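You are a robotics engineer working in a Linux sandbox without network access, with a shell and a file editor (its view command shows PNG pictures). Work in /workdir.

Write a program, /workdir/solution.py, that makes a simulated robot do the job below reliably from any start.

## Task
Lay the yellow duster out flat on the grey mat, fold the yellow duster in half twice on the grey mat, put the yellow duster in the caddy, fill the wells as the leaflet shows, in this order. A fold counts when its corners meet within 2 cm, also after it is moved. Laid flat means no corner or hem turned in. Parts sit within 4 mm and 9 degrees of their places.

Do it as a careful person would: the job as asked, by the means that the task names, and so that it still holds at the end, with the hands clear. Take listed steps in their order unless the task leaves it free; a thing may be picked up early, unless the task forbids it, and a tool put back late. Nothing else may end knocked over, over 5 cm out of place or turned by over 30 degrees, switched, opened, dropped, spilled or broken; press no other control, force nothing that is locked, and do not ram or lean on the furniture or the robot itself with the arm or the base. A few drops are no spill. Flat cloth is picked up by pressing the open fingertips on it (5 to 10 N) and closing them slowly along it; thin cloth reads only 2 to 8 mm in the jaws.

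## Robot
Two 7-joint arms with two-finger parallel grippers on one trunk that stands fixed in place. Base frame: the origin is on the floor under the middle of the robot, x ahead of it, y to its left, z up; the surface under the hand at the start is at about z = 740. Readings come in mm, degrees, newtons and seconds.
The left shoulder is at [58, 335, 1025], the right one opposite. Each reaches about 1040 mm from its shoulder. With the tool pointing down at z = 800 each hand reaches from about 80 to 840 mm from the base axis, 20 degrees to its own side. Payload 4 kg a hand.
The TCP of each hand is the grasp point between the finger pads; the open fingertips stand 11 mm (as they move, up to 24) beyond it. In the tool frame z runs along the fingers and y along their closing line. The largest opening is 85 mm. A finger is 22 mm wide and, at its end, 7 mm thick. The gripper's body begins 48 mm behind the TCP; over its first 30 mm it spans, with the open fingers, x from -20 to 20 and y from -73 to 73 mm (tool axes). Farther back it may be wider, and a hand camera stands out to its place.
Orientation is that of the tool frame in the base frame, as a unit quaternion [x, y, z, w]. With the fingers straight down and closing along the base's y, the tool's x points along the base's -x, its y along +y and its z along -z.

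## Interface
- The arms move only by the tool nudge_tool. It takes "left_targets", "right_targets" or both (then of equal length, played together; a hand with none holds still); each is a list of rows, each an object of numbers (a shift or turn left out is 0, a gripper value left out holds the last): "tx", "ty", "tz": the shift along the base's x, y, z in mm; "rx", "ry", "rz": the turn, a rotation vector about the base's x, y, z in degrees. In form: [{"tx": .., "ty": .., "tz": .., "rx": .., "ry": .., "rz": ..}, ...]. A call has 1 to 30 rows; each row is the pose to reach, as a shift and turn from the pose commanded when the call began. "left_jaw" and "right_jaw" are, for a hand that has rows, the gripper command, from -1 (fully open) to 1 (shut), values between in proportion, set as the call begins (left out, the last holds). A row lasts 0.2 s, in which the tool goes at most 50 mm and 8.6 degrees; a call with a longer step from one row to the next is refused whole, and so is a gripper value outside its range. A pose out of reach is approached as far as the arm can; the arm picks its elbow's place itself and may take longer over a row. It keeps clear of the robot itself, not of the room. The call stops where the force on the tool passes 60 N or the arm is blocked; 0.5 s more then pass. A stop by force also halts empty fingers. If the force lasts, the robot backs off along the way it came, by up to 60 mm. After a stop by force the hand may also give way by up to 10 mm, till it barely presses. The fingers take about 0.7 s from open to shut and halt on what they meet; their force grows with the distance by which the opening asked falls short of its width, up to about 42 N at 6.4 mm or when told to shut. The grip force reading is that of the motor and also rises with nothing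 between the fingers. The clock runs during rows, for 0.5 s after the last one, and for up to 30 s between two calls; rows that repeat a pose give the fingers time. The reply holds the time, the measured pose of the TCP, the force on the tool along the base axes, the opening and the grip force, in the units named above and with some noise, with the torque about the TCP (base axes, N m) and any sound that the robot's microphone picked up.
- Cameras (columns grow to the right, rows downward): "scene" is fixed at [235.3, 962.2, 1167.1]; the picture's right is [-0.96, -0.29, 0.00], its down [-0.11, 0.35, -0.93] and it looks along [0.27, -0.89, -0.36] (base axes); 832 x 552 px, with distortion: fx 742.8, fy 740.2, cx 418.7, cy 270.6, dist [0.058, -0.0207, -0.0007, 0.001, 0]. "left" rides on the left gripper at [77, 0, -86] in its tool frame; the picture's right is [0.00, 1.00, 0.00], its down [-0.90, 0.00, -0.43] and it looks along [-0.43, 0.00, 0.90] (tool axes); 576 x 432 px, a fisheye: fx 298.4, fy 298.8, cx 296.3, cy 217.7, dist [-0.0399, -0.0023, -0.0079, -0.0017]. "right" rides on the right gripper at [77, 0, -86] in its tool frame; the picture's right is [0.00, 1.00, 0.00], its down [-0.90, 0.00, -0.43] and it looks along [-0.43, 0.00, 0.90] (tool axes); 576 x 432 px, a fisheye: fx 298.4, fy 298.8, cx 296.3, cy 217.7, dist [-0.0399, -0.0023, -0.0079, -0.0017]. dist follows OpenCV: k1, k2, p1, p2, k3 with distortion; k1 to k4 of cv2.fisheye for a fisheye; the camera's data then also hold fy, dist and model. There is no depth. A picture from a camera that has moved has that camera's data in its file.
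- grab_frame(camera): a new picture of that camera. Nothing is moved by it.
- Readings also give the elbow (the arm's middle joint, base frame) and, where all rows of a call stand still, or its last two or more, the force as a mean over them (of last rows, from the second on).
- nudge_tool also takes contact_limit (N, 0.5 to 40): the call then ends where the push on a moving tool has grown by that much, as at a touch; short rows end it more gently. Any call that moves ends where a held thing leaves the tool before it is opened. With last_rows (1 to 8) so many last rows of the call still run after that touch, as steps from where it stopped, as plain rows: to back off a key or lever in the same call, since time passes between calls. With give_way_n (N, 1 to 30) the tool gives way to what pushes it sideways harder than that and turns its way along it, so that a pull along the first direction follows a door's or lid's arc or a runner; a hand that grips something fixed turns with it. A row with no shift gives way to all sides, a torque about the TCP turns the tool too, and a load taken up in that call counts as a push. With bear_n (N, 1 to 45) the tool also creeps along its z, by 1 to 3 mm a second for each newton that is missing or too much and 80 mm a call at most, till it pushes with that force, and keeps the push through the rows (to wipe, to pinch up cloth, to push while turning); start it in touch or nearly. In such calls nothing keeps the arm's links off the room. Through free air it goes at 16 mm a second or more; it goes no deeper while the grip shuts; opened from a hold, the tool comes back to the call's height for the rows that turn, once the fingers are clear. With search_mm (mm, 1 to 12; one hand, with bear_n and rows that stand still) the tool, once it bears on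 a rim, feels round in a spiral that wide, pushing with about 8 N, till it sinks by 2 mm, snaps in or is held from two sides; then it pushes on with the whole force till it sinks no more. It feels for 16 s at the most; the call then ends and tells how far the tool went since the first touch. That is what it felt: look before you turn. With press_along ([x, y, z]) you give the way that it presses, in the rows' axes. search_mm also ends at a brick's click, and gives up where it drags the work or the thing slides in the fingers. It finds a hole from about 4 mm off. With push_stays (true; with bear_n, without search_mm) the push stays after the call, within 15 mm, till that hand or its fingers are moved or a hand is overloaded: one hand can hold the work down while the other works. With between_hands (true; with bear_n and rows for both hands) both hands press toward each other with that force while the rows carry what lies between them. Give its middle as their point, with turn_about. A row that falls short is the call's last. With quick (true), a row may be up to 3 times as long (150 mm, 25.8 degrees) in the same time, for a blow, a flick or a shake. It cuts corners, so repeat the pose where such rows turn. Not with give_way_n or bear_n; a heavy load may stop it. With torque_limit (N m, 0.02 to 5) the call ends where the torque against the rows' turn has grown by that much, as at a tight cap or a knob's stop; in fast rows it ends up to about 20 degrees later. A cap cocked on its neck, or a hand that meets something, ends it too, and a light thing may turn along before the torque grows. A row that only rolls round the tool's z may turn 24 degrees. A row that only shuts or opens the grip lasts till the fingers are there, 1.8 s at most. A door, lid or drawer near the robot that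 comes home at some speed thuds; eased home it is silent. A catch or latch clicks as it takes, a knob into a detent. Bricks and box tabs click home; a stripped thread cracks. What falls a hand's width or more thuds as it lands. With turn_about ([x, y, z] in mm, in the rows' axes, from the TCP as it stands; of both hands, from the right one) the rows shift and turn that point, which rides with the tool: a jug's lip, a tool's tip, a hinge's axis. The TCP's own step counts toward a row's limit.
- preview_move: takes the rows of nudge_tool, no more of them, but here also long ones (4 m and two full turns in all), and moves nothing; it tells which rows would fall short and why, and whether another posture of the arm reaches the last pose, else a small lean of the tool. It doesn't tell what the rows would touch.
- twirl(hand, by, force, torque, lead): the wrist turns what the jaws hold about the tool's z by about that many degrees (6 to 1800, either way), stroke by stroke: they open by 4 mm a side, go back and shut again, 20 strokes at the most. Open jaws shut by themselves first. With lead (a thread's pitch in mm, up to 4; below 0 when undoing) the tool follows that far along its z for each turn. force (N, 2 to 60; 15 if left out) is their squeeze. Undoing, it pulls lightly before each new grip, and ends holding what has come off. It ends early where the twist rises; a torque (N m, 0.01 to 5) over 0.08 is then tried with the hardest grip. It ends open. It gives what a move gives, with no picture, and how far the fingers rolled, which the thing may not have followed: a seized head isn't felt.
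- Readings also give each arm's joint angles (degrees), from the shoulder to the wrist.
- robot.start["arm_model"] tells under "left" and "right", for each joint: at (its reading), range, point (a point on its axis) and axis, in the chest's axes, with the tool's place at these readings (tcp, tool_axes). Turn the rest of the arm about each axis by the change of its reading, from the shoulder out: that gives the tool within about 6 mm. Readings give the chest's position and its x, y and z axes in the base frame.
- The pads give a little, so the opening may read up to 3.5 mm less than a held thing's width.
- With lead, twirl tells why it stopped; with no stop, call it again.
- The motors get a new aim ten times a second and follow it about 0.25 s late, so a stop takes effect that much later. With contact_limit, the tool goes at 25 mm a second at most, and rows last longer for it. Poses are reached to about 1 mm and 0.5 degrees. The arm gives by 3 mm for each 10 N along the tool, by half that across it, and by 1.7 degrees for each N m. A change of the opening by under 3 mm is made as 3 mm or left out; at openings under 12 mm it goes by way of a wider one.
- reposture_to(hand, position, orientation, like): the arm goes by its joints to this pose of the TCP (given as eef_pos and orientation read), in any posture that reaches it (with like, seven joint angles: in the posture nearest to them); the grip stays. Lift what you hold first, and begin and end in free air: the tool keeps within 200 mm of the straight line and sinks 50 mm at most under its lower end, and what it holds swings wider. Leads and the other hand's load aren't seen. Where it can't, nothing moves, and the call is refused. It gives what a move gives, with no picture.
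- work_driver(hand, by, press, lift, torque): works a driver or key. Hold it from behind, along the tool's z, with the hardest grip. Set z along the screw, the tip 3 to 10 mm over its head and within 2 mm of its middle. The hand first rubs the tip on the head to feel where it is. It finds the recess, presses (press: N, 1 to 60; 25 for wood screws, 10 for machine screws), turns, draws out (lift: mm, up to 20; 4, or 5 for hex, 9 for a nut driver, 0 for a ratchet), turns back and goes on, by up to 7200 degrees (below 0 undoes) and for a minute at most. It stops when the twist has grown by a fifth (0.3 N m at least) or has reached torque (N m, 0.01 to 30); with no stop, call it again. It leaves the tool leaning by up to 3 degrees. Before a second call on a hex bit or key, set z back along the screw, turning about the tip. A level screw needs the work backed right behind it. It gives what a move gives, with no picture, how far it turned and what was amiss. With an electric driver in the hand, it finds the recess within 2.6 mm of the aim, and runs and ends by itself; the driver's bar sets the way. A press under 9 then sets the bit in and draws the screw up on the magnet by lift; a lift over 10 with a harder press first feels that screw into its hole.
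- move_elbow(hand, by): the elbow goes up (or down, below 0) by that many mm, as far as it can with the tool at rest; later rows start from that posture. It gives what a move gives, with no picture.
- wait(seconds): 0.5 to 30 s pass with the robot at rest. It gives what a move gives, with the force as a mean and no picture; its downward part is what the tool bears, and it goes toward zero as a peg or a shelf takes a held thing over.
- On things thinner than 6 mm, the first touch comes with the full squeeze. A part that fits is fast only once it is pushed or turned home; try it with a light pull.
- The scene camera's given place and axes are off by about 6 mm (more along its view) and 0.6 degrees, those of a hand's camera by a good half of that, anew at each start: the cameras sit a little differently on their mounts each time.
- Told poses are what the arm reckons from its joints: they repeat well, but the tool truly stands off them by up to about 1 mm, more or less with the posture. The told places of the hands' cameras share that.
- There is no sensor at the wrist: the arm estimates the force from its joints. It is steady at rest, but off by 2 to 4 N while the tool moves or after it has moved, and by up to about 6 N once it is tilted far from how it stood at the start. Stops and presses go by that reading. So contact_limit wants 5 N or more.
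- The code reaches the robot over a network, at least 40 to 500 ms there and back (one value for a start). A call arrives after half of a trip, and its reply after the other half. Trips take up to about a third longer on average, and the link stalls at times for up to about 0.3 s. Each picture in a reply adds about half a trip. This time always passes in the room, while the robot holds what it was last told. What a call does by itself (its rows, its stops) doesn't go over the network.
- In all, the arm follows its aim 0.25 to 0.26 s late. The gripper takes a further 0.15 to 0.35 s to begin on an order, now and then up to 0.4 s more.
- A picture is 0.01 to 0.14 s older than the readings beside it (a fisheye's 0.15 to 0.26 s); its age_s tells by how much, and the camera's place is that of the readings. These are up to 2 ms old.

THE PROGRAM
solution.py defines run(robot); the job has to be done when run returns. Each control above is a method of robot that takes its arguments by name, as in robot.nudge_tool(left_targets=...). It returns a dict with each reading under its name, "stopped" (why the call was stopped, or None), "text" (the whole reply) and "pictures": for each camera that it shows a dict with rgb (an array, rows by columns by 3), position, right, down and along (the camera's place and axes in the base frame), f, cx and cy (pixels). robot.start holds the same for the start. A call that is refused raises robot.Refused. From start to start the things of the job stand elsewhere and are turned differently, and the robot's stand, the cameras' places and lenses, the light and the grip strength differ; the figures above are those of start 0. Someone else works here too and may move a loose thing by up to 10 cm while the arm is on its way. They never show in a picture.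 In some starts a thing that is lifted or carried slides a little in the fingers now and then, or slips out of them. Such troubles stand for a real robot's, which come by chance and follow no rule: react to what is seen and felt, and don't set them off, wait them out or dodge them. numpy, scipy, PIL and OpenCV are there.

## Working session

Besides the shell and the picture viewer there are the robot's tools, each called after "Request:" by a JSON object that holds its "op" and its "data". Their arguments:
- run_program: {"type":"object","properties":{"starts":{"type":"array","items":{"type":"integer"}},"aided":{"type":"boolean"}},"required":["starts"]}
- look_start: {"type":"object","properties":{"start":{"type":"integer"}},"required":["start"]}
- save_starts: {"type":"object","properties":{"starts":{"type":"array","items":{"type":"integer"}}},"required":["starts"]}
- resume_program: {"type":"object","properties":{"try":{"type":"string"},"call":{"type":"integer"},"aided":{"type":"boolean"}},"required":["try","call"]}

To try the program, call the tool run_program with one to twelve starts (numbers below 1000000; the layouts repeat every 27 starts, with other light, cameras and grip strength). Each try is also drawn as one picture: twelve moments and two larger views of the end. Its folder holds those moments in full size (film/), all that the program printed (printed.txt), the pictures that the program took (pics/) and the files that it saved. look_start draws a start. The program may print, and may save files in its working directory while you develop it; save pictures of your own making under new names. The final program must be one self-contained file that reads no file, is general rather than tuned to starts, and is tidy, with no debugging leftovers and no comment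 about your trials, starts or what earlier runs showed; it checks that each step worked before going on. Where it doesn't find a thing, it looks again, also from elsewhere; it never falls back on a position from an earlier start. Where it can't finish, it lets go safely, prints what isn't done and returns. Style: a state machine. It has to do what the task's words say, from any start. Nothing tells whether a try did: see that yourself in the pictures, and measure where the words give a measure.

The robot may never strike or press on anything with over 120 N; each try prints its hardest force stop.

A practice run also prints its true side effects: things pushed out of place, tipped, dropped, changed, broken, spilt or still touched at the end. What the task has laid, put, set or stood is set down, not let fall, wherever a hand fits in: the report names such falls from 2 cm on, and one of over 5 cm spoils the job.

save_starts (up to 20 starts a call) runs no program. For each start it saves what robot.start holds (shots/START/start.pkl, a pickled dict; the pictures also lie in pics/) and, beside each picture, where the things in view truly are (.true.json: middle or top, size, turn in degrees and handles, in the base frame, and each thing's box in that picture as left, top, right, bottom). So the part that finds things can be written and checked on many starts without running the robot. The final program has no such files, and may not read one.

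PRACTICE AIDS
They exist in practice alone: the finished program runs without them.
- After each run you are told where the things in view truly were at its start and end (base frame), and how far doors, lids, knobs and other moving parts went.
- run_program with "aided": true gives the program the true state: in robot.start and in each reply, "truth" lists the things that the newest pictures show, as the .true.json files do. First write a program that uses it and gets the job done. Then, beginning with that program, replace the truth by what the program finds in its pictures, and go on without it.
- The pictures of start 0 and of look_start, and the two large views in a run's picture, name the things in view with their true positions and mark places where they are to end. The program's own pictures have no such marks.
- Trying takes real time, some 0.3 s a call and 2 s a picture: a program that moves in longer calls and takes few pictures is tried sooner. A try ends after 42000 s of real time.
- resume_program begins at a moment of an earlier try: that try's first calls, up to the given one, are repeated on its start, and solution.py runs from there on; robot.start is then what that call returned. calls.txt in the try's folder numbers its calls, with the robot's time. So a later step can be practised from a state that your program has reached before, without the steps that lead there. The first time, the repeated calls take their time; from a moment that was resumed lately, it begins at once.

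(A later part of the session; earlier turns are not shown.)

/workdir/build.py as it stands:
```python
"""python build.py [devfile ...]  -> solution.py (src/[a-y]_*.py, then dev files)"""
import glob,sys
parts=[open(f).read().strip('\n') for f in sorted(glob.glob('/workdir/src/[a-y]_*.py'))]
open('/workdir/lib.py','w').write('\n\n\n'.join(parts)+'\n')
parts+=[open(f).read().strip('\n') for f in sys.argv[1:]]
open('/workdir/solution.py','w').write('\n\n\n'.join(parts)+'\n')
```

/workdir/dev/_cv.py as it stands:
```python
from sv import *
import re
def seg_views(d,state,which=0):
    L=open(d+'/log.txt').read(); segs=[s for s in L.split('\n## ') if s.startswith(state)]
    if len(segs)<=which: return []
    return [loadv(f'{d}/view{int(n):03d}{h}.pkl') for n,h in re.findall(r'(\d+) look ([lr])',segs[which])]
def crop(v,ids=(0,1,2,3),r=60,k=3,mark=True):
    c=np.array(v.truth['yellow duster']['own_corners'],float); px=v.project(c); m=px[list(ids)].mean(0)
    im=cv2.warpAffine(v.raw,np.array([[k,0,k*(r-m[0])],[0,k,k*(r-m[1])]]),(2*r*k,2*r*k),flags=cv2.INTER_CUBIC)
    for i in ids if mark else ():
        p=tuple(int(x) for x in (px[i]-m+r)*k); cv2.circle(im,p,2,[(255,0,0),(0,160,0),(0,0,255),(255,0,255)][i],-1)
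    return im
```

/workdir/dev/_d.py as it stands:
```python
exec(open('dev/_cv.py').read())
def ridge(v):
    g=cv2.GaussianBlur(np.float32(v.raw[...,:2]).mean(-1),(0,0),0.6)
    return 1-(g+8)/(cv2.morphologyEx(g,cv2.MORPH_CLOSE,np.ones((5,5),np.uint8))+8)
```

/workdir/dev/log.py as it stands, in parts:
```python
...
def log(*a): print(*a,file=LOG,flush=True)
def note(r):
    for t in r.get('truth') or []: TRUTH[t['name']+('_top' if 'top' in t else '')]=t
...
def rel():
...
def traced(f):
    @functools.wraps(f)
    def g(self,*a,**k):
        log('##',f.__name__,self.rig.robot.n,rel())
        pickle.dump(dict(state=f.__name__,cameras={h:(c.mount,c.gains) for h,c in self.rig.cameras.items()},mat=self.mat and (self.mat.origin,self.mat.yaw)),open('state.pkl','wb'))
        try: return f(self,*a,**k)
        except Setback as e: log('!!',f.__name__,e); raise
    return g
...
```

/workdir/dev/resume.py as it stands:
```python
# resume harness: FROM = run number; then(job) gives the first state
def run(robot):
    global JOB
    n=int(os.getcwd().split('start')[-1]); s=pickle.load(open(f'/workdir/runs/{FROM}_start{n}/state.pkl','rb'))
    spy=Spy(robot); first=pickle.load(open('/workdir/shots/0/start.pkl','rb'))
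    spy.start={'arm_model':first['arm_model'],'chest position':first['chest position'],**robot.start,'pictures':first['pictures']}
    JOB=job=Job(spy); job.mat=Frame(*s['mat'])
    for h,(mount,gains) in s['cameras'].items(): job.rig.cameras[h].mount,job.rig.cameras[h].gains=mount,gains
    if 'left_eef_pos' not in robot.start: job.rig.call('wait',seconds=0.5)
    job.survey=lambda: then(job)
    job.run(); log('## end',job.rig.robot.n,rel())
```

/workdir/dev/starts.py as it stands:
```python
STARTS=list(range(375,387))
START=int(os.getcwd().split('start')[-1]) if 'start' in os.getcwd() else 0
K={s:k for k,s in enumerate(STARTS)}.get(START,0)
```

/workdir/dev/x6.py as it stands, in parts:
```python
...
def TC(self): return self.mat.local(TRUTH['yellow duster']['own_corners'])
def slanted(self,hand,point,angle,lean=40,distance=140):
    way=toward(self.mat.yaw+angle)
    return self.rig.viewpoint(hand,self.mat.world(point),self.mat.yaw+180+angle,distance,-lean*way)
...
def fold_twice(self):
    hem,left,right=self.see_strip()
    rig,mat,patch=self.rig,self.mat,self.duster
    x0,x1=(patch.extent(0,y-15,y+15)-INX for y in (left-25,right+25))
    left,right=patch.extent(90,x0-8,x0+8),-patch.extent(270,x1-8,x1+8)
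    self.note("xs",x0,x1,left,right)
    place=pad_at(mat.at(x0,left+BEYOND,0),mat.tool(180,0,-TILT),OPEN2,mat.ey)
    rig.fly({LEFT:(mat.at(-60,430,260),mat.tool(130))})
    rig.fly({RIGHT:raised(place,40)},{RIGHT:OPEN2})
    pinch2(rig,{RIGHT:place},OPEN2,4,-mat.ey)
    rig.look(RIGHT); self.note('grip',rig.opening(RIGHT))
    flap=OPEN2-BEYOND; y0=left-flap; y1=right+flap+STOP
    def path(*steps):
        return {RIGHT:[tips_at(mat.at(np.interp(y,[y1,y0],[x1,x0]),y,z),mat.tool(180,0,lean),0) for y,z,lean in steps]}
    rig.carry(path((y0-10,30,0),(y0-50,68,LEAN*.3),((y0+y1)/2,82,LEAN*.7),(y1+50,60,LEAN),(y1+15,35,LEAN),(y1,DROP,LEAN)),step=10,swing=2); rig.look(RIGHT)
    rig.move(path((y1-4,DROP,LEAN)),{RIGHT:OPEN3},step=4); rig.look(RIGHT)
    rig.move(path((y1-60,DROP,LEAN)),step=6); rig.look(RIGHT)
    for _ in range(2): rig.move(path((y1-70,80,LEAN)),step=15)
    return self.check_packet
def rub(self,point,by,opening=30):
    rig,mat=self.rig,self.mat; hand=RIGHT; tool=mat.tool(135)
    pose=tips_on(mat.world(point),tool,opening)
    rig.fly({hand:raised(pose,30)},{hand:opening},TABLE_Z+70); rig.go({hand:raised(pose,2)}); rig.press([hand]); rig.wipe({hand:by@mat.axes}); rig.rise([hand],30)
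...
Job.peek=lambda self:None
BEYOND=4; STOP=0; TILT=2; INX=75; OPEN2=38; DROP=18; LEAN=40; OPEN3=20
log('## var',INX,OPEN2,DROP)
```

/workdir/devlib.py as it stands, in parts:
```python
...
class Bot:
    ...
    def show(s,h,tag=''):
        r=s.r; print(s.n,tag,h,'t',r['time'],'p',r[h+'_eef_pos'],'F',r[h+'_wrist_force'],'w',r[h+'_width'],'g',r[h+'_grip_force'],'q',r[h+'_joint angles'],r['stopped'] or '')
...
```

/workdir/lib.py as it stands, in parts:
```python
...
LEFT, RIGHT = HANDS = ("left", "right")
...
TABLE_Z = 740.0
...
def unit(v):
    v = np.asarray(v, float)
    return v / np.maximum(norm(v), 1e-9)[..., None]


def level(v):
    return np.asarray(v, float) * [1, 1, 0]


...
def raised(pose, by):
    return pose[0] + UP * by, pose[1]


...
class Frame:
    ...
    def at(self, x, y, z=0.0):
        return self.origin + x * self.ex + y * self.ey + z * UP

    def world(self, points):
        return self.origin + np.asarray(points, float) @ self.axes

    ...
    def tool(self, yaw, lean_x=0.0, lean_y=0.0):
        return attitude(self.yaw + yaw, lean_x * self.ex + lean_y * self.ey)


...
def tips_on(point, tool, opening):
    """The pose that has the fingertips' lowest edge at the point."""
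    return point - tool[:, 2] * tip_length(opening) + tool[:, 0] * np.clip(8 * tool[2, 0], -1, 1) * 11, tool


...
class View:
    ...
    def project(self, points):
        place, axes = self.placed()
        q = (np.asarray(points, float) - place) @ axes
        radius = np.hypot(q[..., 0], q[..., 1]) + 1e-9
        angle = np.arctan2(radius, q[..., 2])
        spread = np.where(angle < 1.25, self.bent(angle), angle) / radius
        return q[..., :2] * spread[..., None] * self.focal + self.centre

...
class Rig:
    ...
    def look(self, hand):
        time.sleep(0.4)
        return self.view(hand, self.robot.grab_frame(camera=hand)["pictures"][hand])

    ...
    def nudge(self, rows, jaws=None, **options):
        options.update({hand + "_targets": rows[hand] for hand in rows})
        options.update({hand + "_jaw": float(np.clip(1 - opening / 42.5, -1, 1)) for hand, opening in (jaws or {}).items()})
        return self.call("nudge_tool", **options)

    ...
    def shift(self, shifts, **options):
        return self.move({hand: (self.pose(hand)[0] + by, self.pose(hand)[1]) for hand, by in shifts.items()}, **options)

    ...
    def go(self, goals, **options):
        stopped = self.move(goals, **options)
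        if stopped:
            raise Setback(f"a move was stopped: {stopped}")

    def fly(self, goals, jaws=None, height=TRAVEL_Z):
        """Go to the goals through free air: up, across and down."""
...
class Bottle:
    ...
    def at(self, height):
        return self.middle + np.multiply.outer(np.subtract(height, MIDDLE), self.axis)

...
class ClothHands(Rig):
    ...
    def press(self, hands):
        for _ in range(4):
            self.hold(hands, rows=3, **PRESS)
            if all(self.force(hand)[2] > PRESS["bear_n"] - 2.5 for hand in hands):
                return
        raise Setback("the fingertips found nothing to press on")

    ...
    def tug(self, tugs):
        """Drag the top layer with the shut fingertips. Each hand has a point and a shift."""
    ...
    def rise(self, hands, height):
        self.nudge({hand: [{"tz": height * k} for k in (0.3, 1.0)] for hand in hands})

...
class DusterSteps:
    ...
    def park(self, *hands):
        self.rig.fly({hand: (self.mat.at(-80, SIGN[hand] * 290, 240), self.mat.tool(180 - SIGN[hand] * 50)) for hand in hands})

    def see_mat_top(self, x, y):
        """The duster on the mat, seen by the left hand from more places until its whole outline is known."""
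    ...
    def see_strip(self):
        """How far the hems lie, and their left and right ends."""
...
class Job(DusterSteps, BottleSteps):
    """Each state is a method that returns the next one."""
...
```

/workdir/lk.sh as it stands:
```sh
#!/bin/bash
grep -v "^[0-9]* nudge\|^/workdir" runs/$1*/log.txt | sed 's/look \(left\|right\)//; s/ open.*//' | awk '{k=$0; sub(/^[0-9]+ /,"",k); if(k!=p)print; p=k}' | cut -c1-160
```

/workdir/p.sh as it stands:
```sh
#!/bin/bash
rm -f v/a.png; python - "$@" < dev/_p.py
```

View /workdir/v/a.png

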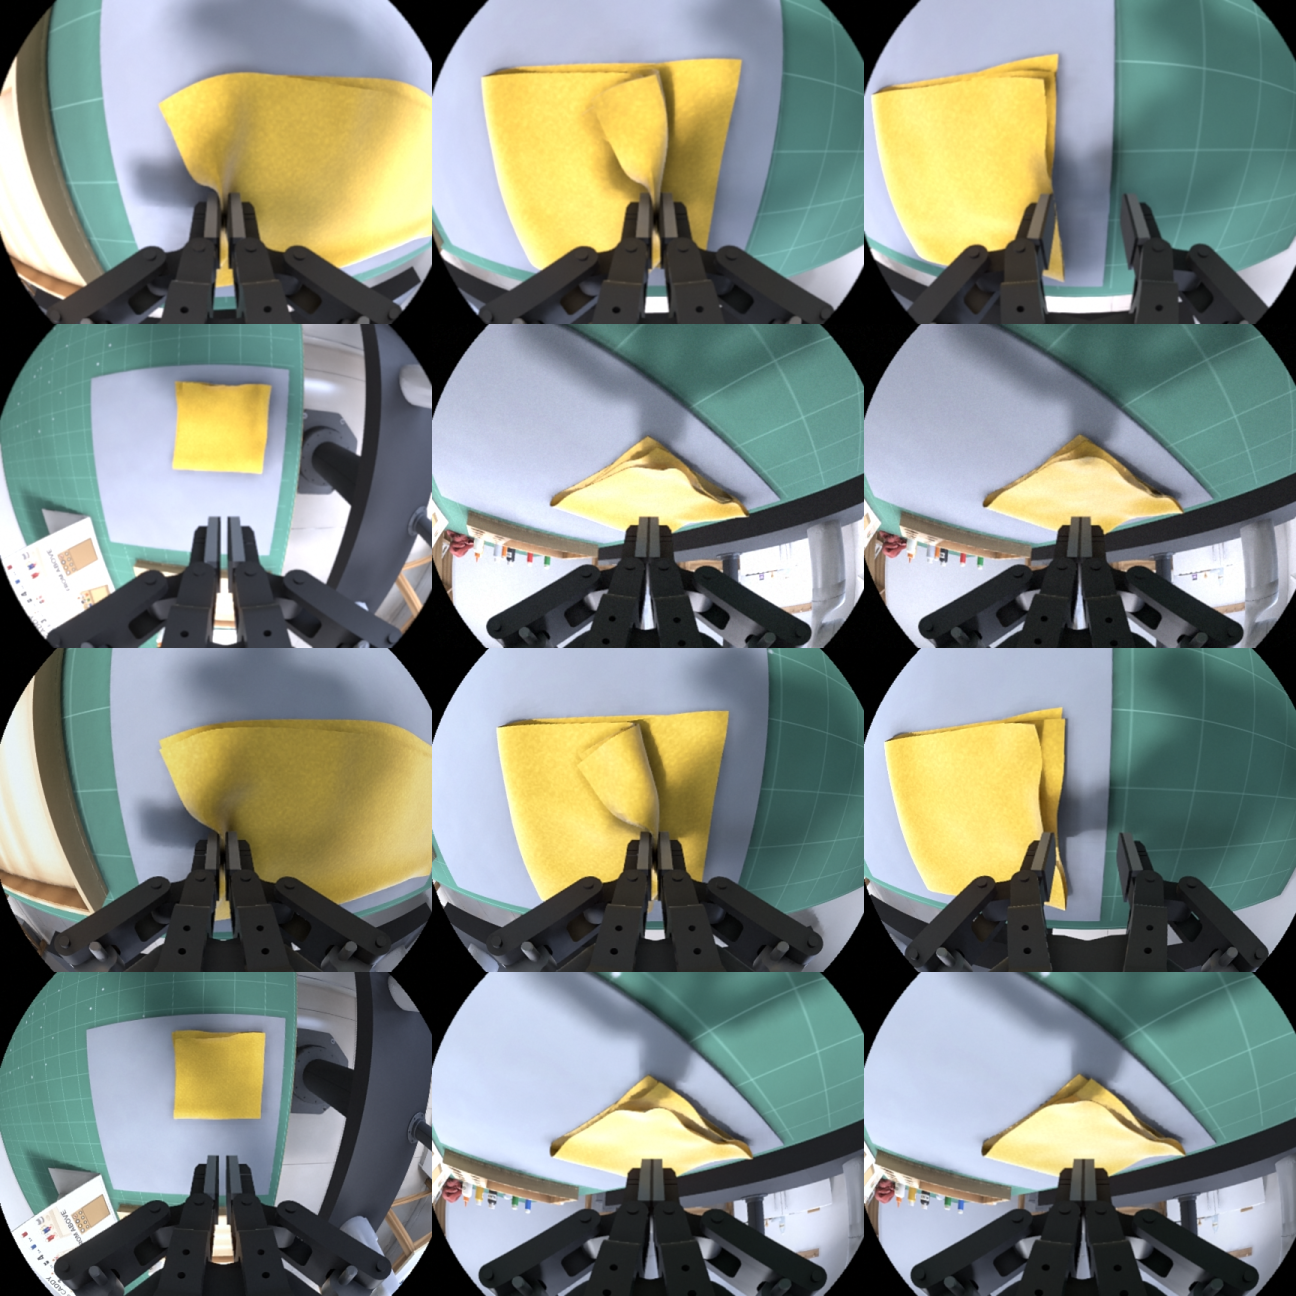

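```bash
cd /workdir; cat > dev/t2.py <<'E'
FROM='097'
LEAN=20; DROP=18; OPEN3=30; STOP=2
def pat(self,point,opening,yaw=135,by=None):
    rig,mat=self.rig,self.mat; hand=RIGHT; tool=mat.tool(yaw)
    pose=tips_on(mat.world(point),tool,opening)
    rig.fly({hand:raised(pose,30)},{hand:opening},TABLE_Z+70); rig.go({hand:raised(pose,2)},step=8); rig.press([hand])
    if by is not None:
        rig.nudge({hand:[{"tz":4.0}]}); rig.shift({hand:by@mat.axes},step=5)
    rig.rise([hand],30)
def check_packet(self):
    rig=self.rig
    def peek(): rig.fly({RIGHT:slanted(self,RIGHT,TC(self)[3]+[-10,10,2],-45)},{RIGHT:0},TABLE_Z+70); rig.look(RIGHT)
    rig.look(RIGHT); peek()
    pat(self,level(TC(self)[2])+[-14,14,7],0); peek()
    pat(self,level(TC(self)[2])+[-35,35,7],0); peek()
    pat(self,level(TC(self)[2])+[-45,45,7],20,by=np.array([30.,-30,0])); peek()
Job.check_packet=traced(check_packet)
def then(job):
    job.smoothings=1
    job.stow=lambda: None
    return job.fold_twice
E
python build.py dev/log.py dev/x6.py dev/resume.py dev/t2.py
```

```text
(no output)
```

Request:
{"op": "resume_program", "data": {"try": "097_start383", "call": 117, "aided": true}}

```text
start 383: the program ran to its end; ended at 326 s after 57 calls; force stops 0; side effects: none; picture: runs/100_start383/film.png
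truly, at the start (base frame, mm): yellow duster middle [663.0, -317.0, 741.0], its own corners [[849.0, -437.0, 741.0], [784.0, -142.0, 742.0], [486.0, -201.0, 741.0], [551.0, -496.0, 737.0]], 100% lying open; grey mat top [533.0, -8.0, 744.0], turned -90.0 degrees; caddy top [499.0, 313.0, 746.0], turned -87.0 degrees; caddy middle [548.0, 316.0, 755.0], turned -87.0 degrees; silver paint bottle middle [499.0, 631.0, 755.0], turned -2.0 degrees; gold paint bottle middle [613.0, 535.0, 783.0], turned -123.0 degrees; black paint bottle middle [568.0, 466.0, 783.0], turned 18.0 degrees; white glue bottle middle [656.0, 466.0, 792.0], turned 77.0 degrees; red paint dauber middle [564.0, 521.0, 776.0], turned 51.0 degrees; blue paint dauber middle [422.0, 580.0, 776.0], turned 170.0 degrees; green paint dauber middle [491.0, 473.0, 776.0], turned 153.0 degrees; orange paint dauber middle [350.0, 482.0, 751.0], turned -84.0 degrees; bottle board middle [530.0, 520.0, 743.0], turned -90.0 degrees; grey mat middle [533.0, -8.0, 742.0], turned -90.0 degrees; caddy leaflet middle [830.0, 340.0, 873.0], turned -90.0 degrees
truly, at the end (base frame, mm): yellow duster middle [464.0, -86.0, 748.0], its own corners [[543.0, -158.0, 746.0], [528.0, -168.0, 745.0], [532.0, -152.0, 756.0], [535.0, -153.0, 745.0]], 27% lying open; grey mat top [533.0, -8.0, 744.0], turned -90.0 degrees; caddy top [499.0, 313.0, 746.0], turned -87.0 degrees; caddy middle [548.0, 316.0, 755.0], turned -87.0 degrees; silver paint bottle middle [499.0, 631.0, 755.0], turned -2.0 degrees; gold paint bottle middle [613.0, 535.0, 783.0], turned -123.0 degrees; black paint bottle middle [568.0, 466.0, 783.0], turned 18.0 degrees; white glue bottle middle [656.0, 466.0, 792.0], turned 77.0 degrees; red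 paint dauber middle [564.0, 521.0, 776.0], turned 51.0 degrees; blue paint dauber middle [422.0, 580.0, 776.0], turned 170.0 degrees; green paint dauber middle [491.0, 473.0, 776.0], turned 153.0 degrees; orange paint dauber middle [350.0, 482.0, 751.0], turned -84.0 degrees; grey mat middle [533.0, -8.0, 742.0], turned -90.0 degrees; bottle board middle [530.0, 520.0, 743.0], turned -90.0 degrees; caddy leaflet middle [830.0, 340.0, 873.0], turned -90.0 degrees
```

```bash
cd /workdir; ./lk.sh 100; python - <<'E'
exec(open('dev/_d.py').read())
d='runs/100_start383'
a=[v for v in seg_views(d,'fold_twice') if v.hand=='right']; b=seg_views(d,'check_packet')
show([v.raw[60:330,110:470] for v in a[1:4]+b],4,0.9)
E
```

```text
## var 75 38 18
## fold_twice 0 [[3, -151, 2], [-3, 148, 5], [-2, 150, 1], [2, -144, 1]] top 13
3  [[3, -151, 2], [-3, 148, 5], [-2, 150, 1], [2, -144, 1]] top 13
#> xs -76.5 -72.5 149.5 -144.5
21  [[10, -146, 2], [-19, 146, 8], [-16, 150, 5], [2, -145, 1]] top 24
#> grip 3.2
24  [[10, -150, 2], [-13, -82, 26], [-10, -81, 25], [2, -145, 1]] top 43
26  [[10, -150, 2], [1, -122, 29], [-2, -112, 33], [1, -145, 1]] top 46
28  [[10, -150, 2], [-5, -160, 3], [-4, -138, 22], [2, -145, 1]] top 23
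## check_packet 30 [[10, -150, 2], [-5, -160, 3], [-4, -138, 22], [2, -145, 1]] top 23
31  [[10, -150, 2], [-5, -160, 3], [-4, -138, 22], [2, -145, 1]] top 23
40  [[10, -150, 2], [-5, -160, 2], [-2, -142, 13], [2, -145, 1]] top 23
48  [[10, -150, 2], [-5, -160, 2], [-2, -143, 13], [2, -145, 1]] top 22
57  [[10, -150, 2], [-5, -160, 1], [-1, -144, 12], [2, -145, 1]] top 21
## end 57 [[10, -150, 2], [-5, -160, 1], [-1, -144, 12], [2, -145, 1]] top 21
```

View /workdir/v/a.png

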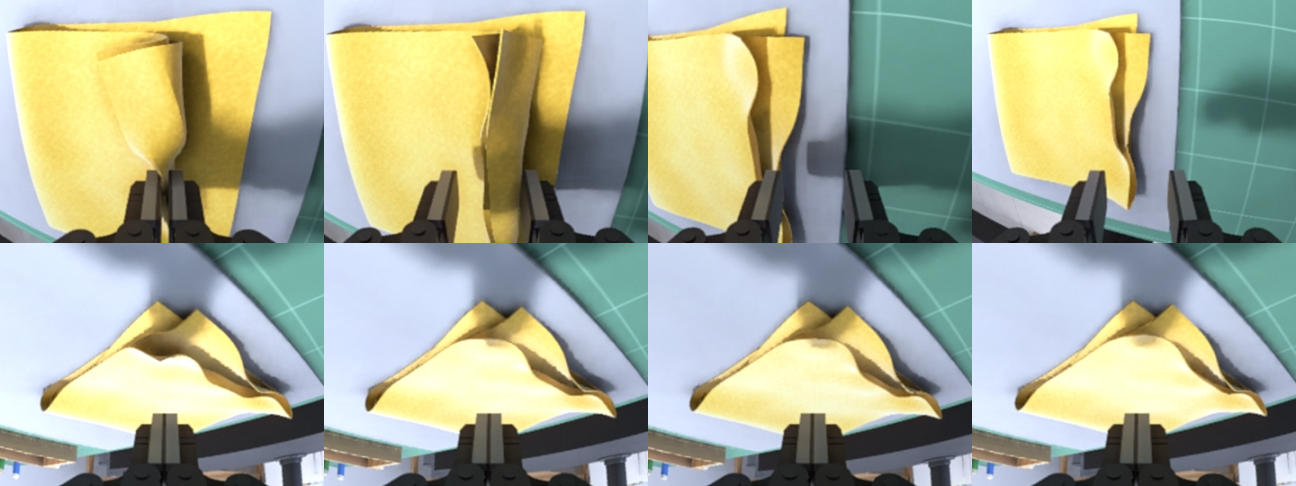

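```bash
cd /workdir; for s in 376 377 382 383; do echo == $s; ./lk.sh 097_start$s | sed -n '/## fold_twice/,$p' | grep -v "^##\|xs\|packet"; done; for r in 091 092 093 094 095 096; do echo == $r;  ./lk.sh $r | tail -4; done
```

```text
== 376
113  [[2, -142, 2], [-20, 158, 5], [-19, 161, 1], [0, -138, 1]] top 15
130  [[8, -138, 2], [-32, 145, 10], [-37, 130, 20], [0, -138, 1]] top 22
#> grip 3.2
133  [[8, -140, 2], [-17, -78, 19], [-16, -91, 24], [0, -138, 1]] top 37
136  [[8, -140, 2], [-5, -146, 16], [-6, -128, 15], [0, -138, 1]] top 35
141  [[8, -140, 2], [-6, -145, 18], [-6, -128, 15], [0, -138, 1]] top 35
144  [[8, -140, 2], [-6, -145, 18], [-6, -128, 15], [0, -138, 1]] top 35
#> tug [12. -6.  0.]
151  [[8, -140, 2], [1, -149, 11], [5, -133, 15], [0, -138, 1]] top 31
157  [[8, -140, 2], [1, -149, 11], [5, -133, 15], [0, -138, 1]] top 31
175  [[-10, 250, 3], [-16, 251, 13], [-14, 263, 16], [-19, 253, 3]] top 35
== 377
120  [[-2, -153, 1], [1, 146, 4], [1, 151, 1], [-2, -147, 1]] top 13
135  [[6, -148, 2], [-13, 147, 2], [-14, 150, 1], [-2, -148, 1]] top 23
#> grip 3.5
138  [[6, -150, 2], [-13, -80, 27], [-20, -73, 23], [-2, -148, 1]] top 41
141  [[6, -150, 2], [-3, -148, 4], [-6, -145, 14], [-2, -148, 1]] top 21
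149  [[6, -150, 2], [-3, -148, 4], [-11, -147, 17], [-2, -148, 1]] top 20
152  [[6, -150, 2], [-3, -148, 4], [-11, -147, 17], [-2, -148, 1]] top 20
#> tug [10. -5.  0.]
160  [[7, -151, 2], [2, -150, 3], [-1, -147, 13], [-2, -148, 1]] top 22
166  [[7, -151, 2], [2, -150, 3], [-1, -147, 13], [-2, -148, 1]] top 22
184  [[-16, 261, 4], [-22, 267, 5], [-25, 270, 15], [-25, 265, 3]] top 22
== 382
121  [[-33, -165, 2], [-24, 136, 4], [-24, 142, 1], [-36, -159, 1]] top 17
136  [[-22, -159, 1], [-43, 131, 4], [-38, 131, 1], [-35, -160, 1]] top 24
#> grip 3.2
138  [[-22, -161, 1], [-51, -94, 22], [-46, -95, 17], [-35, -160, 1]] top 53
141  [[-22, -162, 1], [-42, -167, 16], [-41, -151, 22], [-35, -160, 1]] top 39
149  [[-22, -162, 1], [-42, -167, 16], [-41, -151, 22], [-35, -160, 1]] top 39
152  [[-22, -162, 1], [-42, -167, 16], [-41, -151, 22], [-35, -160, 1]] top 39
#> tug [15. -5.  0.]
160  [[-22, -162, 1], [-40, -170, 8], [-30, -156, 8], [-35, -160, 1]] top 36
#> tug [ 8. -0.  0.]
167  [[-22, -162, 1], [-37, -170, 8], [-23, -152, 7], [-35, -160, 1]] top 33
173  [[-22, -162, 1], [-37, -170, 8], [-23, -152, 7], [-35, -160, 1]] top 33
191  [[21, 235, 3], [7, 233, 9], [18, 248, 10], [9, 238, 3]] top 27
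== 383
120  [[3, -151, 2], [-3, 148, 5], [-2, 150, 1], [2, -144, 1]] top 13
135  [[8, -147, 2], [-20, 150, 1], [-15, 151, 1], [2, -145, 1]] top 25
#> grip 3.2
137  [[8, -150, 2], [-23, -63, 19], [-17, -64, 17], [2, -145, 1]] top 42
140  [[8, -151, 2], [1, -153, 4], [-1, -138, 17], [2, -145, 1]] top 17
145  [[8, -151, 2], [1, -153, 4], [-1, -138, 17], [2, -145, 1]] top 17
148  [[8, -151, 2], [1, -153, 4], [-1, -138, 17], [2, -145, 1]] top 17
#> tug [ 5. -6.  0.]
156  [[8, -151, 2], [1, -153, 2], [4, -141, 14], [2, -145, 1]] top 17
162  [[8, -151, 2], [1, -153, 2], [4, -141, 14], [2, -145, 1]] top 17
182  [[41, 257, 4], [35, 259, 5], [37, 269, 15], [34, 261, 3]] top 18
== 091
## check_packet 42 [[-4, -164, 1], [-21, -141, 5], [-20, -123, 6], [-2, -148, 2]] top 21
46  [[-4, -164, 1], [-21, -141, 5], [-20, -123, 6], [-2, -148, 2]] top 21
#> packet [158. 168.] -6 0.256
## end 48 [[-4, -164, 1], [-21, -141, 5], [-20, -123, 6], [-2, -148, 2]] top 21
== 092
13  [[1, -169, 1], [-1, -156, 3], [-8, -132, 6], [-2, -148, 1]] top 21
#> nip 2 [  8. -26.   0.]
20  [[1, -175, 1], [6, -175, 2], [-2, -157, 5], [-2, -148, 1]] top 22
## end 20 [[1, -175, 1], [6, -175, 2], [-2, -157, 5], [-2, -148, 1]] top 22
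== 093
## stow 51 [[1, -10, 4], [10, 0, 1], [-3, -12, 4], [-22, -14, 6]] top 21
54  [[1, -10, 4], [10, 0, 1], [-3, -12, 4], [-22, -14, 6]] top 21
!! stow the left hand does not hold the duster
## end 67 [[-23, 169, 2], [-19, 152, 1], [-34, 142, 4], [-53, 154, 12]] top 52
== 094
#> rub [-12.   0.] F 25 lean 0
86  [[0, -168, 1], [-10, -145, 3], [-8, -130, 7], [0, -148, 1]] top 24
#> rub [12.  0.] F 25 lean 20
## end 86 [[0, -168, 1], [-10, -145, 3], [-8, -130, 7], [0, -148, 1]] top 24
== 095
3  [[-7, -150, 4], [-4, 151, 4], [-14, 154, 1], [-2, -146, 4]] top 17
#> xs {'left': -131.00000000000003, 'right': -19.5} goal {'left': -127.00000000000003, 'right': -15.5} {'left': 160.5, 'right': 153.5} {'left': -138.50000000000
!! fold_twice reposture_to was refused: it found no way there; nothing moved
## end 11 [[-7, -150, 4], [-4, 151, 4], [-14, 154, 1], [-2, -146, 4]] top 17
== 096
## check_packet 38 [[0, -149, 4], [-27, -156, 20], [-15, -140, 24], [-2, -147, 2]] top 43
42  [[1, -149, 2], [-16, -162, 1], [-12, -146, 9], [-2, -147, 1]] top 32
#> packet [157. 161.] 0 0.235
## end 44 [[1, -149, 2], [-16, -162, 1], [-12, -146, 9], [-2, -147, 1]] top 32
```

```bash
cd /workdir; python - <<'E'
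s=open('dev/x6.py').read()
s=s.replace("path((y0-10,30,0),(y0-50,68,LEAN*.3),((y0+y1)/2,82,LEAN*.7),(y1+50,60,LEAN),(y1+15,35,LEAN),(y1,DROP,LEAN))","path(*[((y0+y1)/2+(y0-y1)/2*np.cos(a)*(1-0.06*np.sin(a)),max(ARC*np.sin(a),DROP*(a>2)),LEAN*a/np.pi) for a in np.radians(range(15,181,15))])")
s=s.replace("OPEN3=20","OPEN3=30; ARC=82")
open('dev/x6.py','w').write(s)
E
cat > dev/t2.py <<'E'
FROM='097'
LEAN=20; DROP=30; OPEN3=44; STOP=4; ARC=104
def check_packet(self):
    rig=self.rig
    def peek(): rig.fly({RIGHT:slanted(self,RIGHT,TC(self)[3]+[-10,10,2],-45)},{RIGHT:0},TABLE_Z+70); rig.look(RIGHT)
    rig.look(RIGHT); peek()
    rub(self,TC(self)[3]+[-128,25,7],np.array([-9.,0,0]),0); peek()
Job.check_packet=traced(check_packet)
def then(job):
    job.smoothings=1
    job.stow=lambda: None
    return job.fold_twice
E
python build.py dev/log.py dev/x6.py dev/resume.py dev/t2.py
```

```text
(no output)
```

Request:
{"op": "resume_program", "data": {"try": "097_start383", "call": 117, "aided": true}}

```text
start 383: the program ran to its end; ended at 296 s after 39 calls; force stops 0; side effects: none; picture: runs/101_start383/film.png
truly, at the start (base frame, mm): yellow duster middle [663.0, -317.0, 741.0], its own corners [[849.0, -437.0, 741.0], [784.0, -142.0, 742.0], [486.0, -201.0, 741.0], [551.0, -496.0, 737.0]], 100% lying open; grey mat top [533.0, -8.0, 744.0], turned -90.0 degrees; caddy top [499.0, 313.0, 746.0], turned -87.0 degrees; caddy middle [548.0, 316.0, 755.0], turned -87.0 degrees; silver paint bottle middle [499.0, 631.0, 755.0], turned -2.0 degrees; gold paint bottle middle [613.0, 535.0, 783.0], turned -123.0 degrees; black paint bottle middle [568.0, 466.0, 783.0], turned 18.0 degrees; white glue bottle middle [656.0, 466.0,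 792.0], turned 77.0 degrees; red paint dauber middle [564.0, 521.0, 776.0], turned 51.0 degrees; blue paint dauber middle [422.0, 580.0, 776.0], turned 170.0 degrees; green paint dauber middle [491.0, 473.0, 776.0], turned 153.0 degrees; orange paint dauber middle [350.0, 482.0, 751.0], turned -84.0 degrees; bottle board middle [530.0, 520.0, 743.0], turned -90.0 degrees; grey mat middle [533.0, -8.0, 742.0], turned -90.0 degrees; caddy leaflet middle [830.0, 340.0, 873.0], turned -90.0 degrees
truly, at the end (base frame, mm): yellow duster middle [463.0, -87.0, 748.0], its own corners [[541.0, -158.0, 746.0], [529.0, -167.0, 749.0], [525.0, -153.0, 768.0], [535.0, -153.0, 745.0]], 27% lying open; grey mat top [533.0, -8.0, 744.0], turned -90.0 degrees; caddy top [499.0, 313.0, 746.0], turned -87.0 degrees; caddy middle [548.0, 316.0, 755.0], turned -87.0 degrees; silver paint bottle middle [499.0, 631.0, 755.0], turned -2.0 degrees; gold paint bottle middle [613.0, 535.0, 783.0], turned -123.0 degrees; black paint bottle middle [568.0, 466.0, 783.0], turned 18.0 degrees; white glue bottle middle [656.0, 466.0, 792.0], turned 77.0 degrees; red paint dauber middle [564.0, 521.0, 776.0], turned 51.0 degrees; blue paint dauber middle [422.0, 580.0, 776.0], turned 170.0 degrees; green paint dauber middle [491.0, 473.0, 776.0], turned 153.0 degrees; orange paint dauber middle [350.0, 482.0, 751.0], turned -84.0 degrees; grey mat middle [533.0, -8.0, 742.0], turned -90.0 degrees; bottle board middle [530.0, 520.0, 743.0], turned -90.0 degrees; caddy leaflet middle [830.0, 340.0, 873.0], turned -90.0 degrees
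```

```bash
cd /workdir; ./lk.sh 101; cat > dev/_p.py <<'E'
exec(open('dev/_d.py').read())
import sys
ims=[]
for d in sorted(sum([glob.glob('runs/'+a+'*') for a in sys.argv[1:]],[])):
    a=[v for v in seg_views(d,'fold_twice') if v.hand=='right']; b=seg_views(d,'check_packet')
    ims+=[v.raw[40:330,100:480] for v in a[1:4]+b]
show(ims,3,0.9)
E
./p.sh 101
```

```text
## var 75 38 18
## fold_twice 0 [[3, -151, 2], [-3, 148, 5], [-2, 150, 1], [2, -144, 1]] top 13
3  [[3, -151, 2], [-3, 148, 5], [-2, 150, 1], [2, -144, 1]] top 13
#> xs -76.5 -72.5 148.5 -144.5
19  [[9, -145, 1], [-20, 149, 1], [-14, 150, 1], [2, -145, 1]] top 28
#> grip 3.6
22  [[10, -148, 2], [-17, -73, 29], [-15, -70, 24], [2, -145, 1]] top 64
24  [[10, -148, 2], [0, -156, 5], [0, -141, 22], [2, -145, 1]] top 22
## check_packet 28 [[10, -148, 2], [0, -156, 5], [0, -141, 22], [2, -145, 1]] top 22
29  [[10, -148, 2], [0, -156, 5], [0, -141, 22], [2, -145, 1]] top 22
39  [[8, -150, 2], [-4, -159, 5], [-8, -145, 24], [2, -145, 1]] top 24
## end 39 [[8, -150, 2], [-4, -159, 5], [-8, -145, 24], [2, -145, 1]] top 24
```

View /workdir/v/a.png

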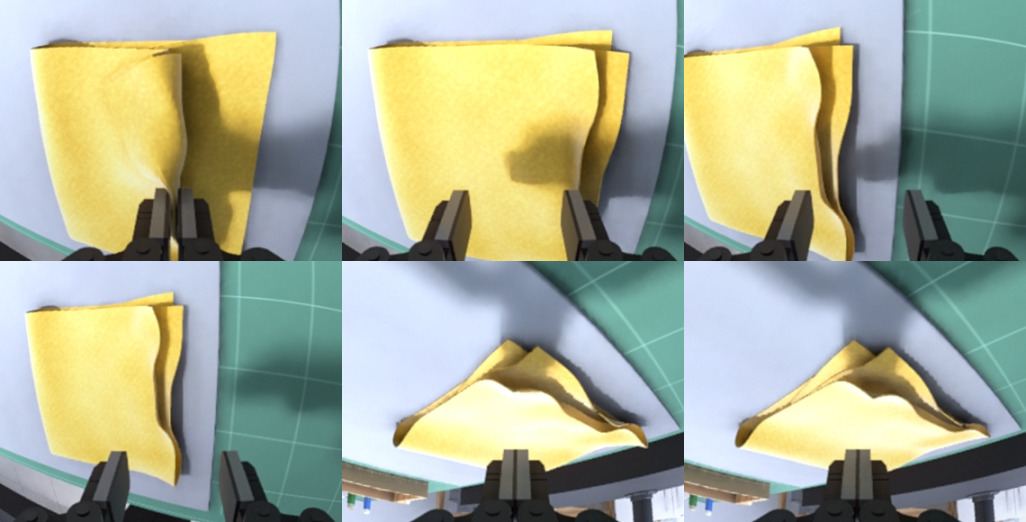

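```bash
cd /workdir; python - <<'E'
exec(open('dev/_d.py').read())
ims=[]
for d,k in (('runs/101_start383',(1,2)),('runs/100_start383',(1,2)),('runs/097_start382',(1,3))):
    b=seg_views(d,'check_packet')
    for i in k:
        v=b[i]; im=cv2.resize(v.raw[110:290,130:470],None,fx=2,fy=2,interpolation=cv2.INTER_CUBIC)
        px=v.project(np.array(v.truth['yellow duster']['own_corners'],float))
        for j,p in enumerate(px): cv2.circle(im,(int((p[0]-130)*2),int((p[1]-110)*2)),3,[(255,0,0),(0,160,0),(0,0,255),(255,0,255)][j],-1)
        ims.append(im[::-1,::-1].copy())
show(ims,2,1)
E
sed -n '1,5p;140,150p' runs/101_start383/calls.txt | cut -c1-150
```

```text
1 10.5 s reposture_to
2 21.2 s reposture_to
3 21.7 s grab_frame
4 26.9 s nudge_tool
5 27.4 s grab_frame
140 274.9 s nudge_tool
141 275.4 s grab_frame
142 278.1 s nudge_tool
143 278.7 s grab_frame
144 280.2 s nudge_tool
145 281.1 s nudge_tool
146 281.6 s grab_frame
147 285.0 s nudge_tool
148 285.6 s grab_frame
149 287.9 s nudge_tool
150 288.8 s nudge_tool
```

View /workdir/v/a.png

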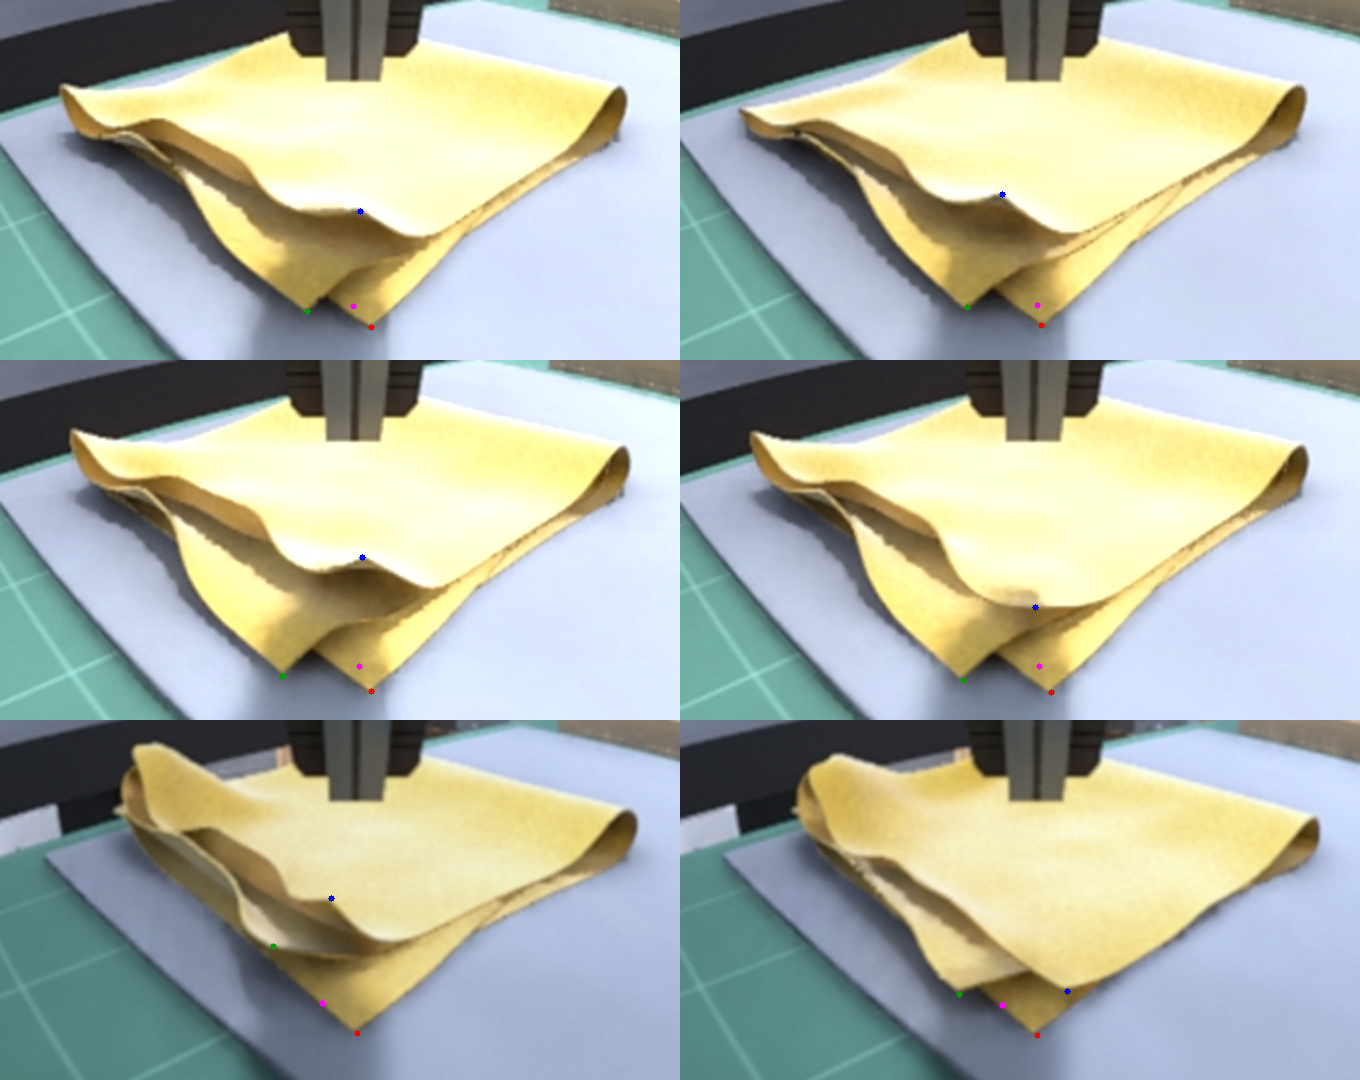

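```bash
cd /workdir; cat > dev/x7.py <<'E'
OPEN2=(38,46)[K%2]; ARC,DROP=((82,18),(104,30))[K//2%2]; INX=(66,76,90)[K//4]; LEAN=15; OPEN3=44; STOP=1
log('## var',OPEN2,ARC,DROP,INX)
def check_strip(self):
    hem,left,right=self.see_strip(); mat,rig=self.mat,self.rig
    for rnd in range(3):
        rig.fly({LEFT:slanted(self,LEFT,[hem,left,2],45),RIGHT:slanted(self,RIGHT,[hem,right,2],-45)},{LEFT:0,RIGHT:0})
        rig.look(LEFT); rig.look(RIGHT)
        c=TC(self); want={LEFT:-level(c[1]-c[2]),RIGHT:-level(c[0]-c[3])-[6,0,0]}
        dy=(want[LEFT][1]+want[RIGHT][1])/2-7.5
        self.note('want',want[LEFT].round(),want[RIGHT].round())
        if rnd==2 or abs(dy)<3.5 and max(abs(want[LEFT][0]),abs(want[RIGHT][0]))<4.5: break
        by={h:np.array([want[h][0],dy,0]) for h in HANDS}
        rig.tug({h:(mat.at(hem-65,y,3),(by[h]+1.3*unit(by[h]))@mat.axes) for h,y in ((LEFT,c[1][1]-35),(RIGHT,c[0][1]+35))})
    return self.fold_twice
def check_packet(self):
    self.duster=patch=self.see_mat_top(-75,-60); rig=self.rig; mat=self.mat
    self.note("packet",np.round(patch.size),round(patch.yaw))
    corner=patch.corner(-45); self.park(LEFT)
    def peek():
        for angle in (-45,-90,0):
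            rig.fly({RIGHT:slanted(self,RIGHT,corner+[-10,10,2],angle)},{RIGHT:0},TABLE_Z+70); rig.look(RIGHT)
    pose=tips_on(mat.world(corner+[-14,14,7]),mat.tool(225),0)
    rig.fly({RIGHT:raised(pose,30)},{RIGHT:0},TABLE_Z+70); rig.go({RIGHT:raised(pose,2)},step=8); rig.press([RIGHT]); rig.rise([RIGHT],30)
    log('## patted',rel()); peek()
    rub(self,level(corner)+[-25,30,7],np.array([0,-8.,0]),0); peek()
    return self.stow
Job.check_strip,Job.check_packet=map(traced,(check_strip,check_packet))
E
sed -i "/^log('## var'/d" dev/x6.py; sed -i 's/x0,x1=(patch.extent(0,y-15,y+15)-INX for y in (left-25,right+25))/x0,x1=(patch.extent(0,y-15,y+15)-INX for y in (left-25,right+25)); x1+=3/' dev/x6.py
sed -i 's/range(375,387)/range(387,399)/' dev/starts.py; python build.py dev/log.py dev/starts.py dev/x6.py dev/x7.py; python -c "exec(open('dev/_smoke.py').read())" 2>&1 | tail -3
```

```text
21 check_flat:-1 ('right', [723.0, 25.0, 880.0], [31.0, 69.0, -0.0, 19.0, 5.0, 83.0, -30.0])
22 check_flat:-3 ('right', [722.0, 33.0, 880.0], [31.0, 70.0, 0.0, 17.0, 5.0, 84.0, -27.0])
23 fold_twice:-5 ('left', [288.0, 47.0, 811.0], [42.0, 27.0, 0.0, 131.0, -46.0, 16.0, -180.0])
```

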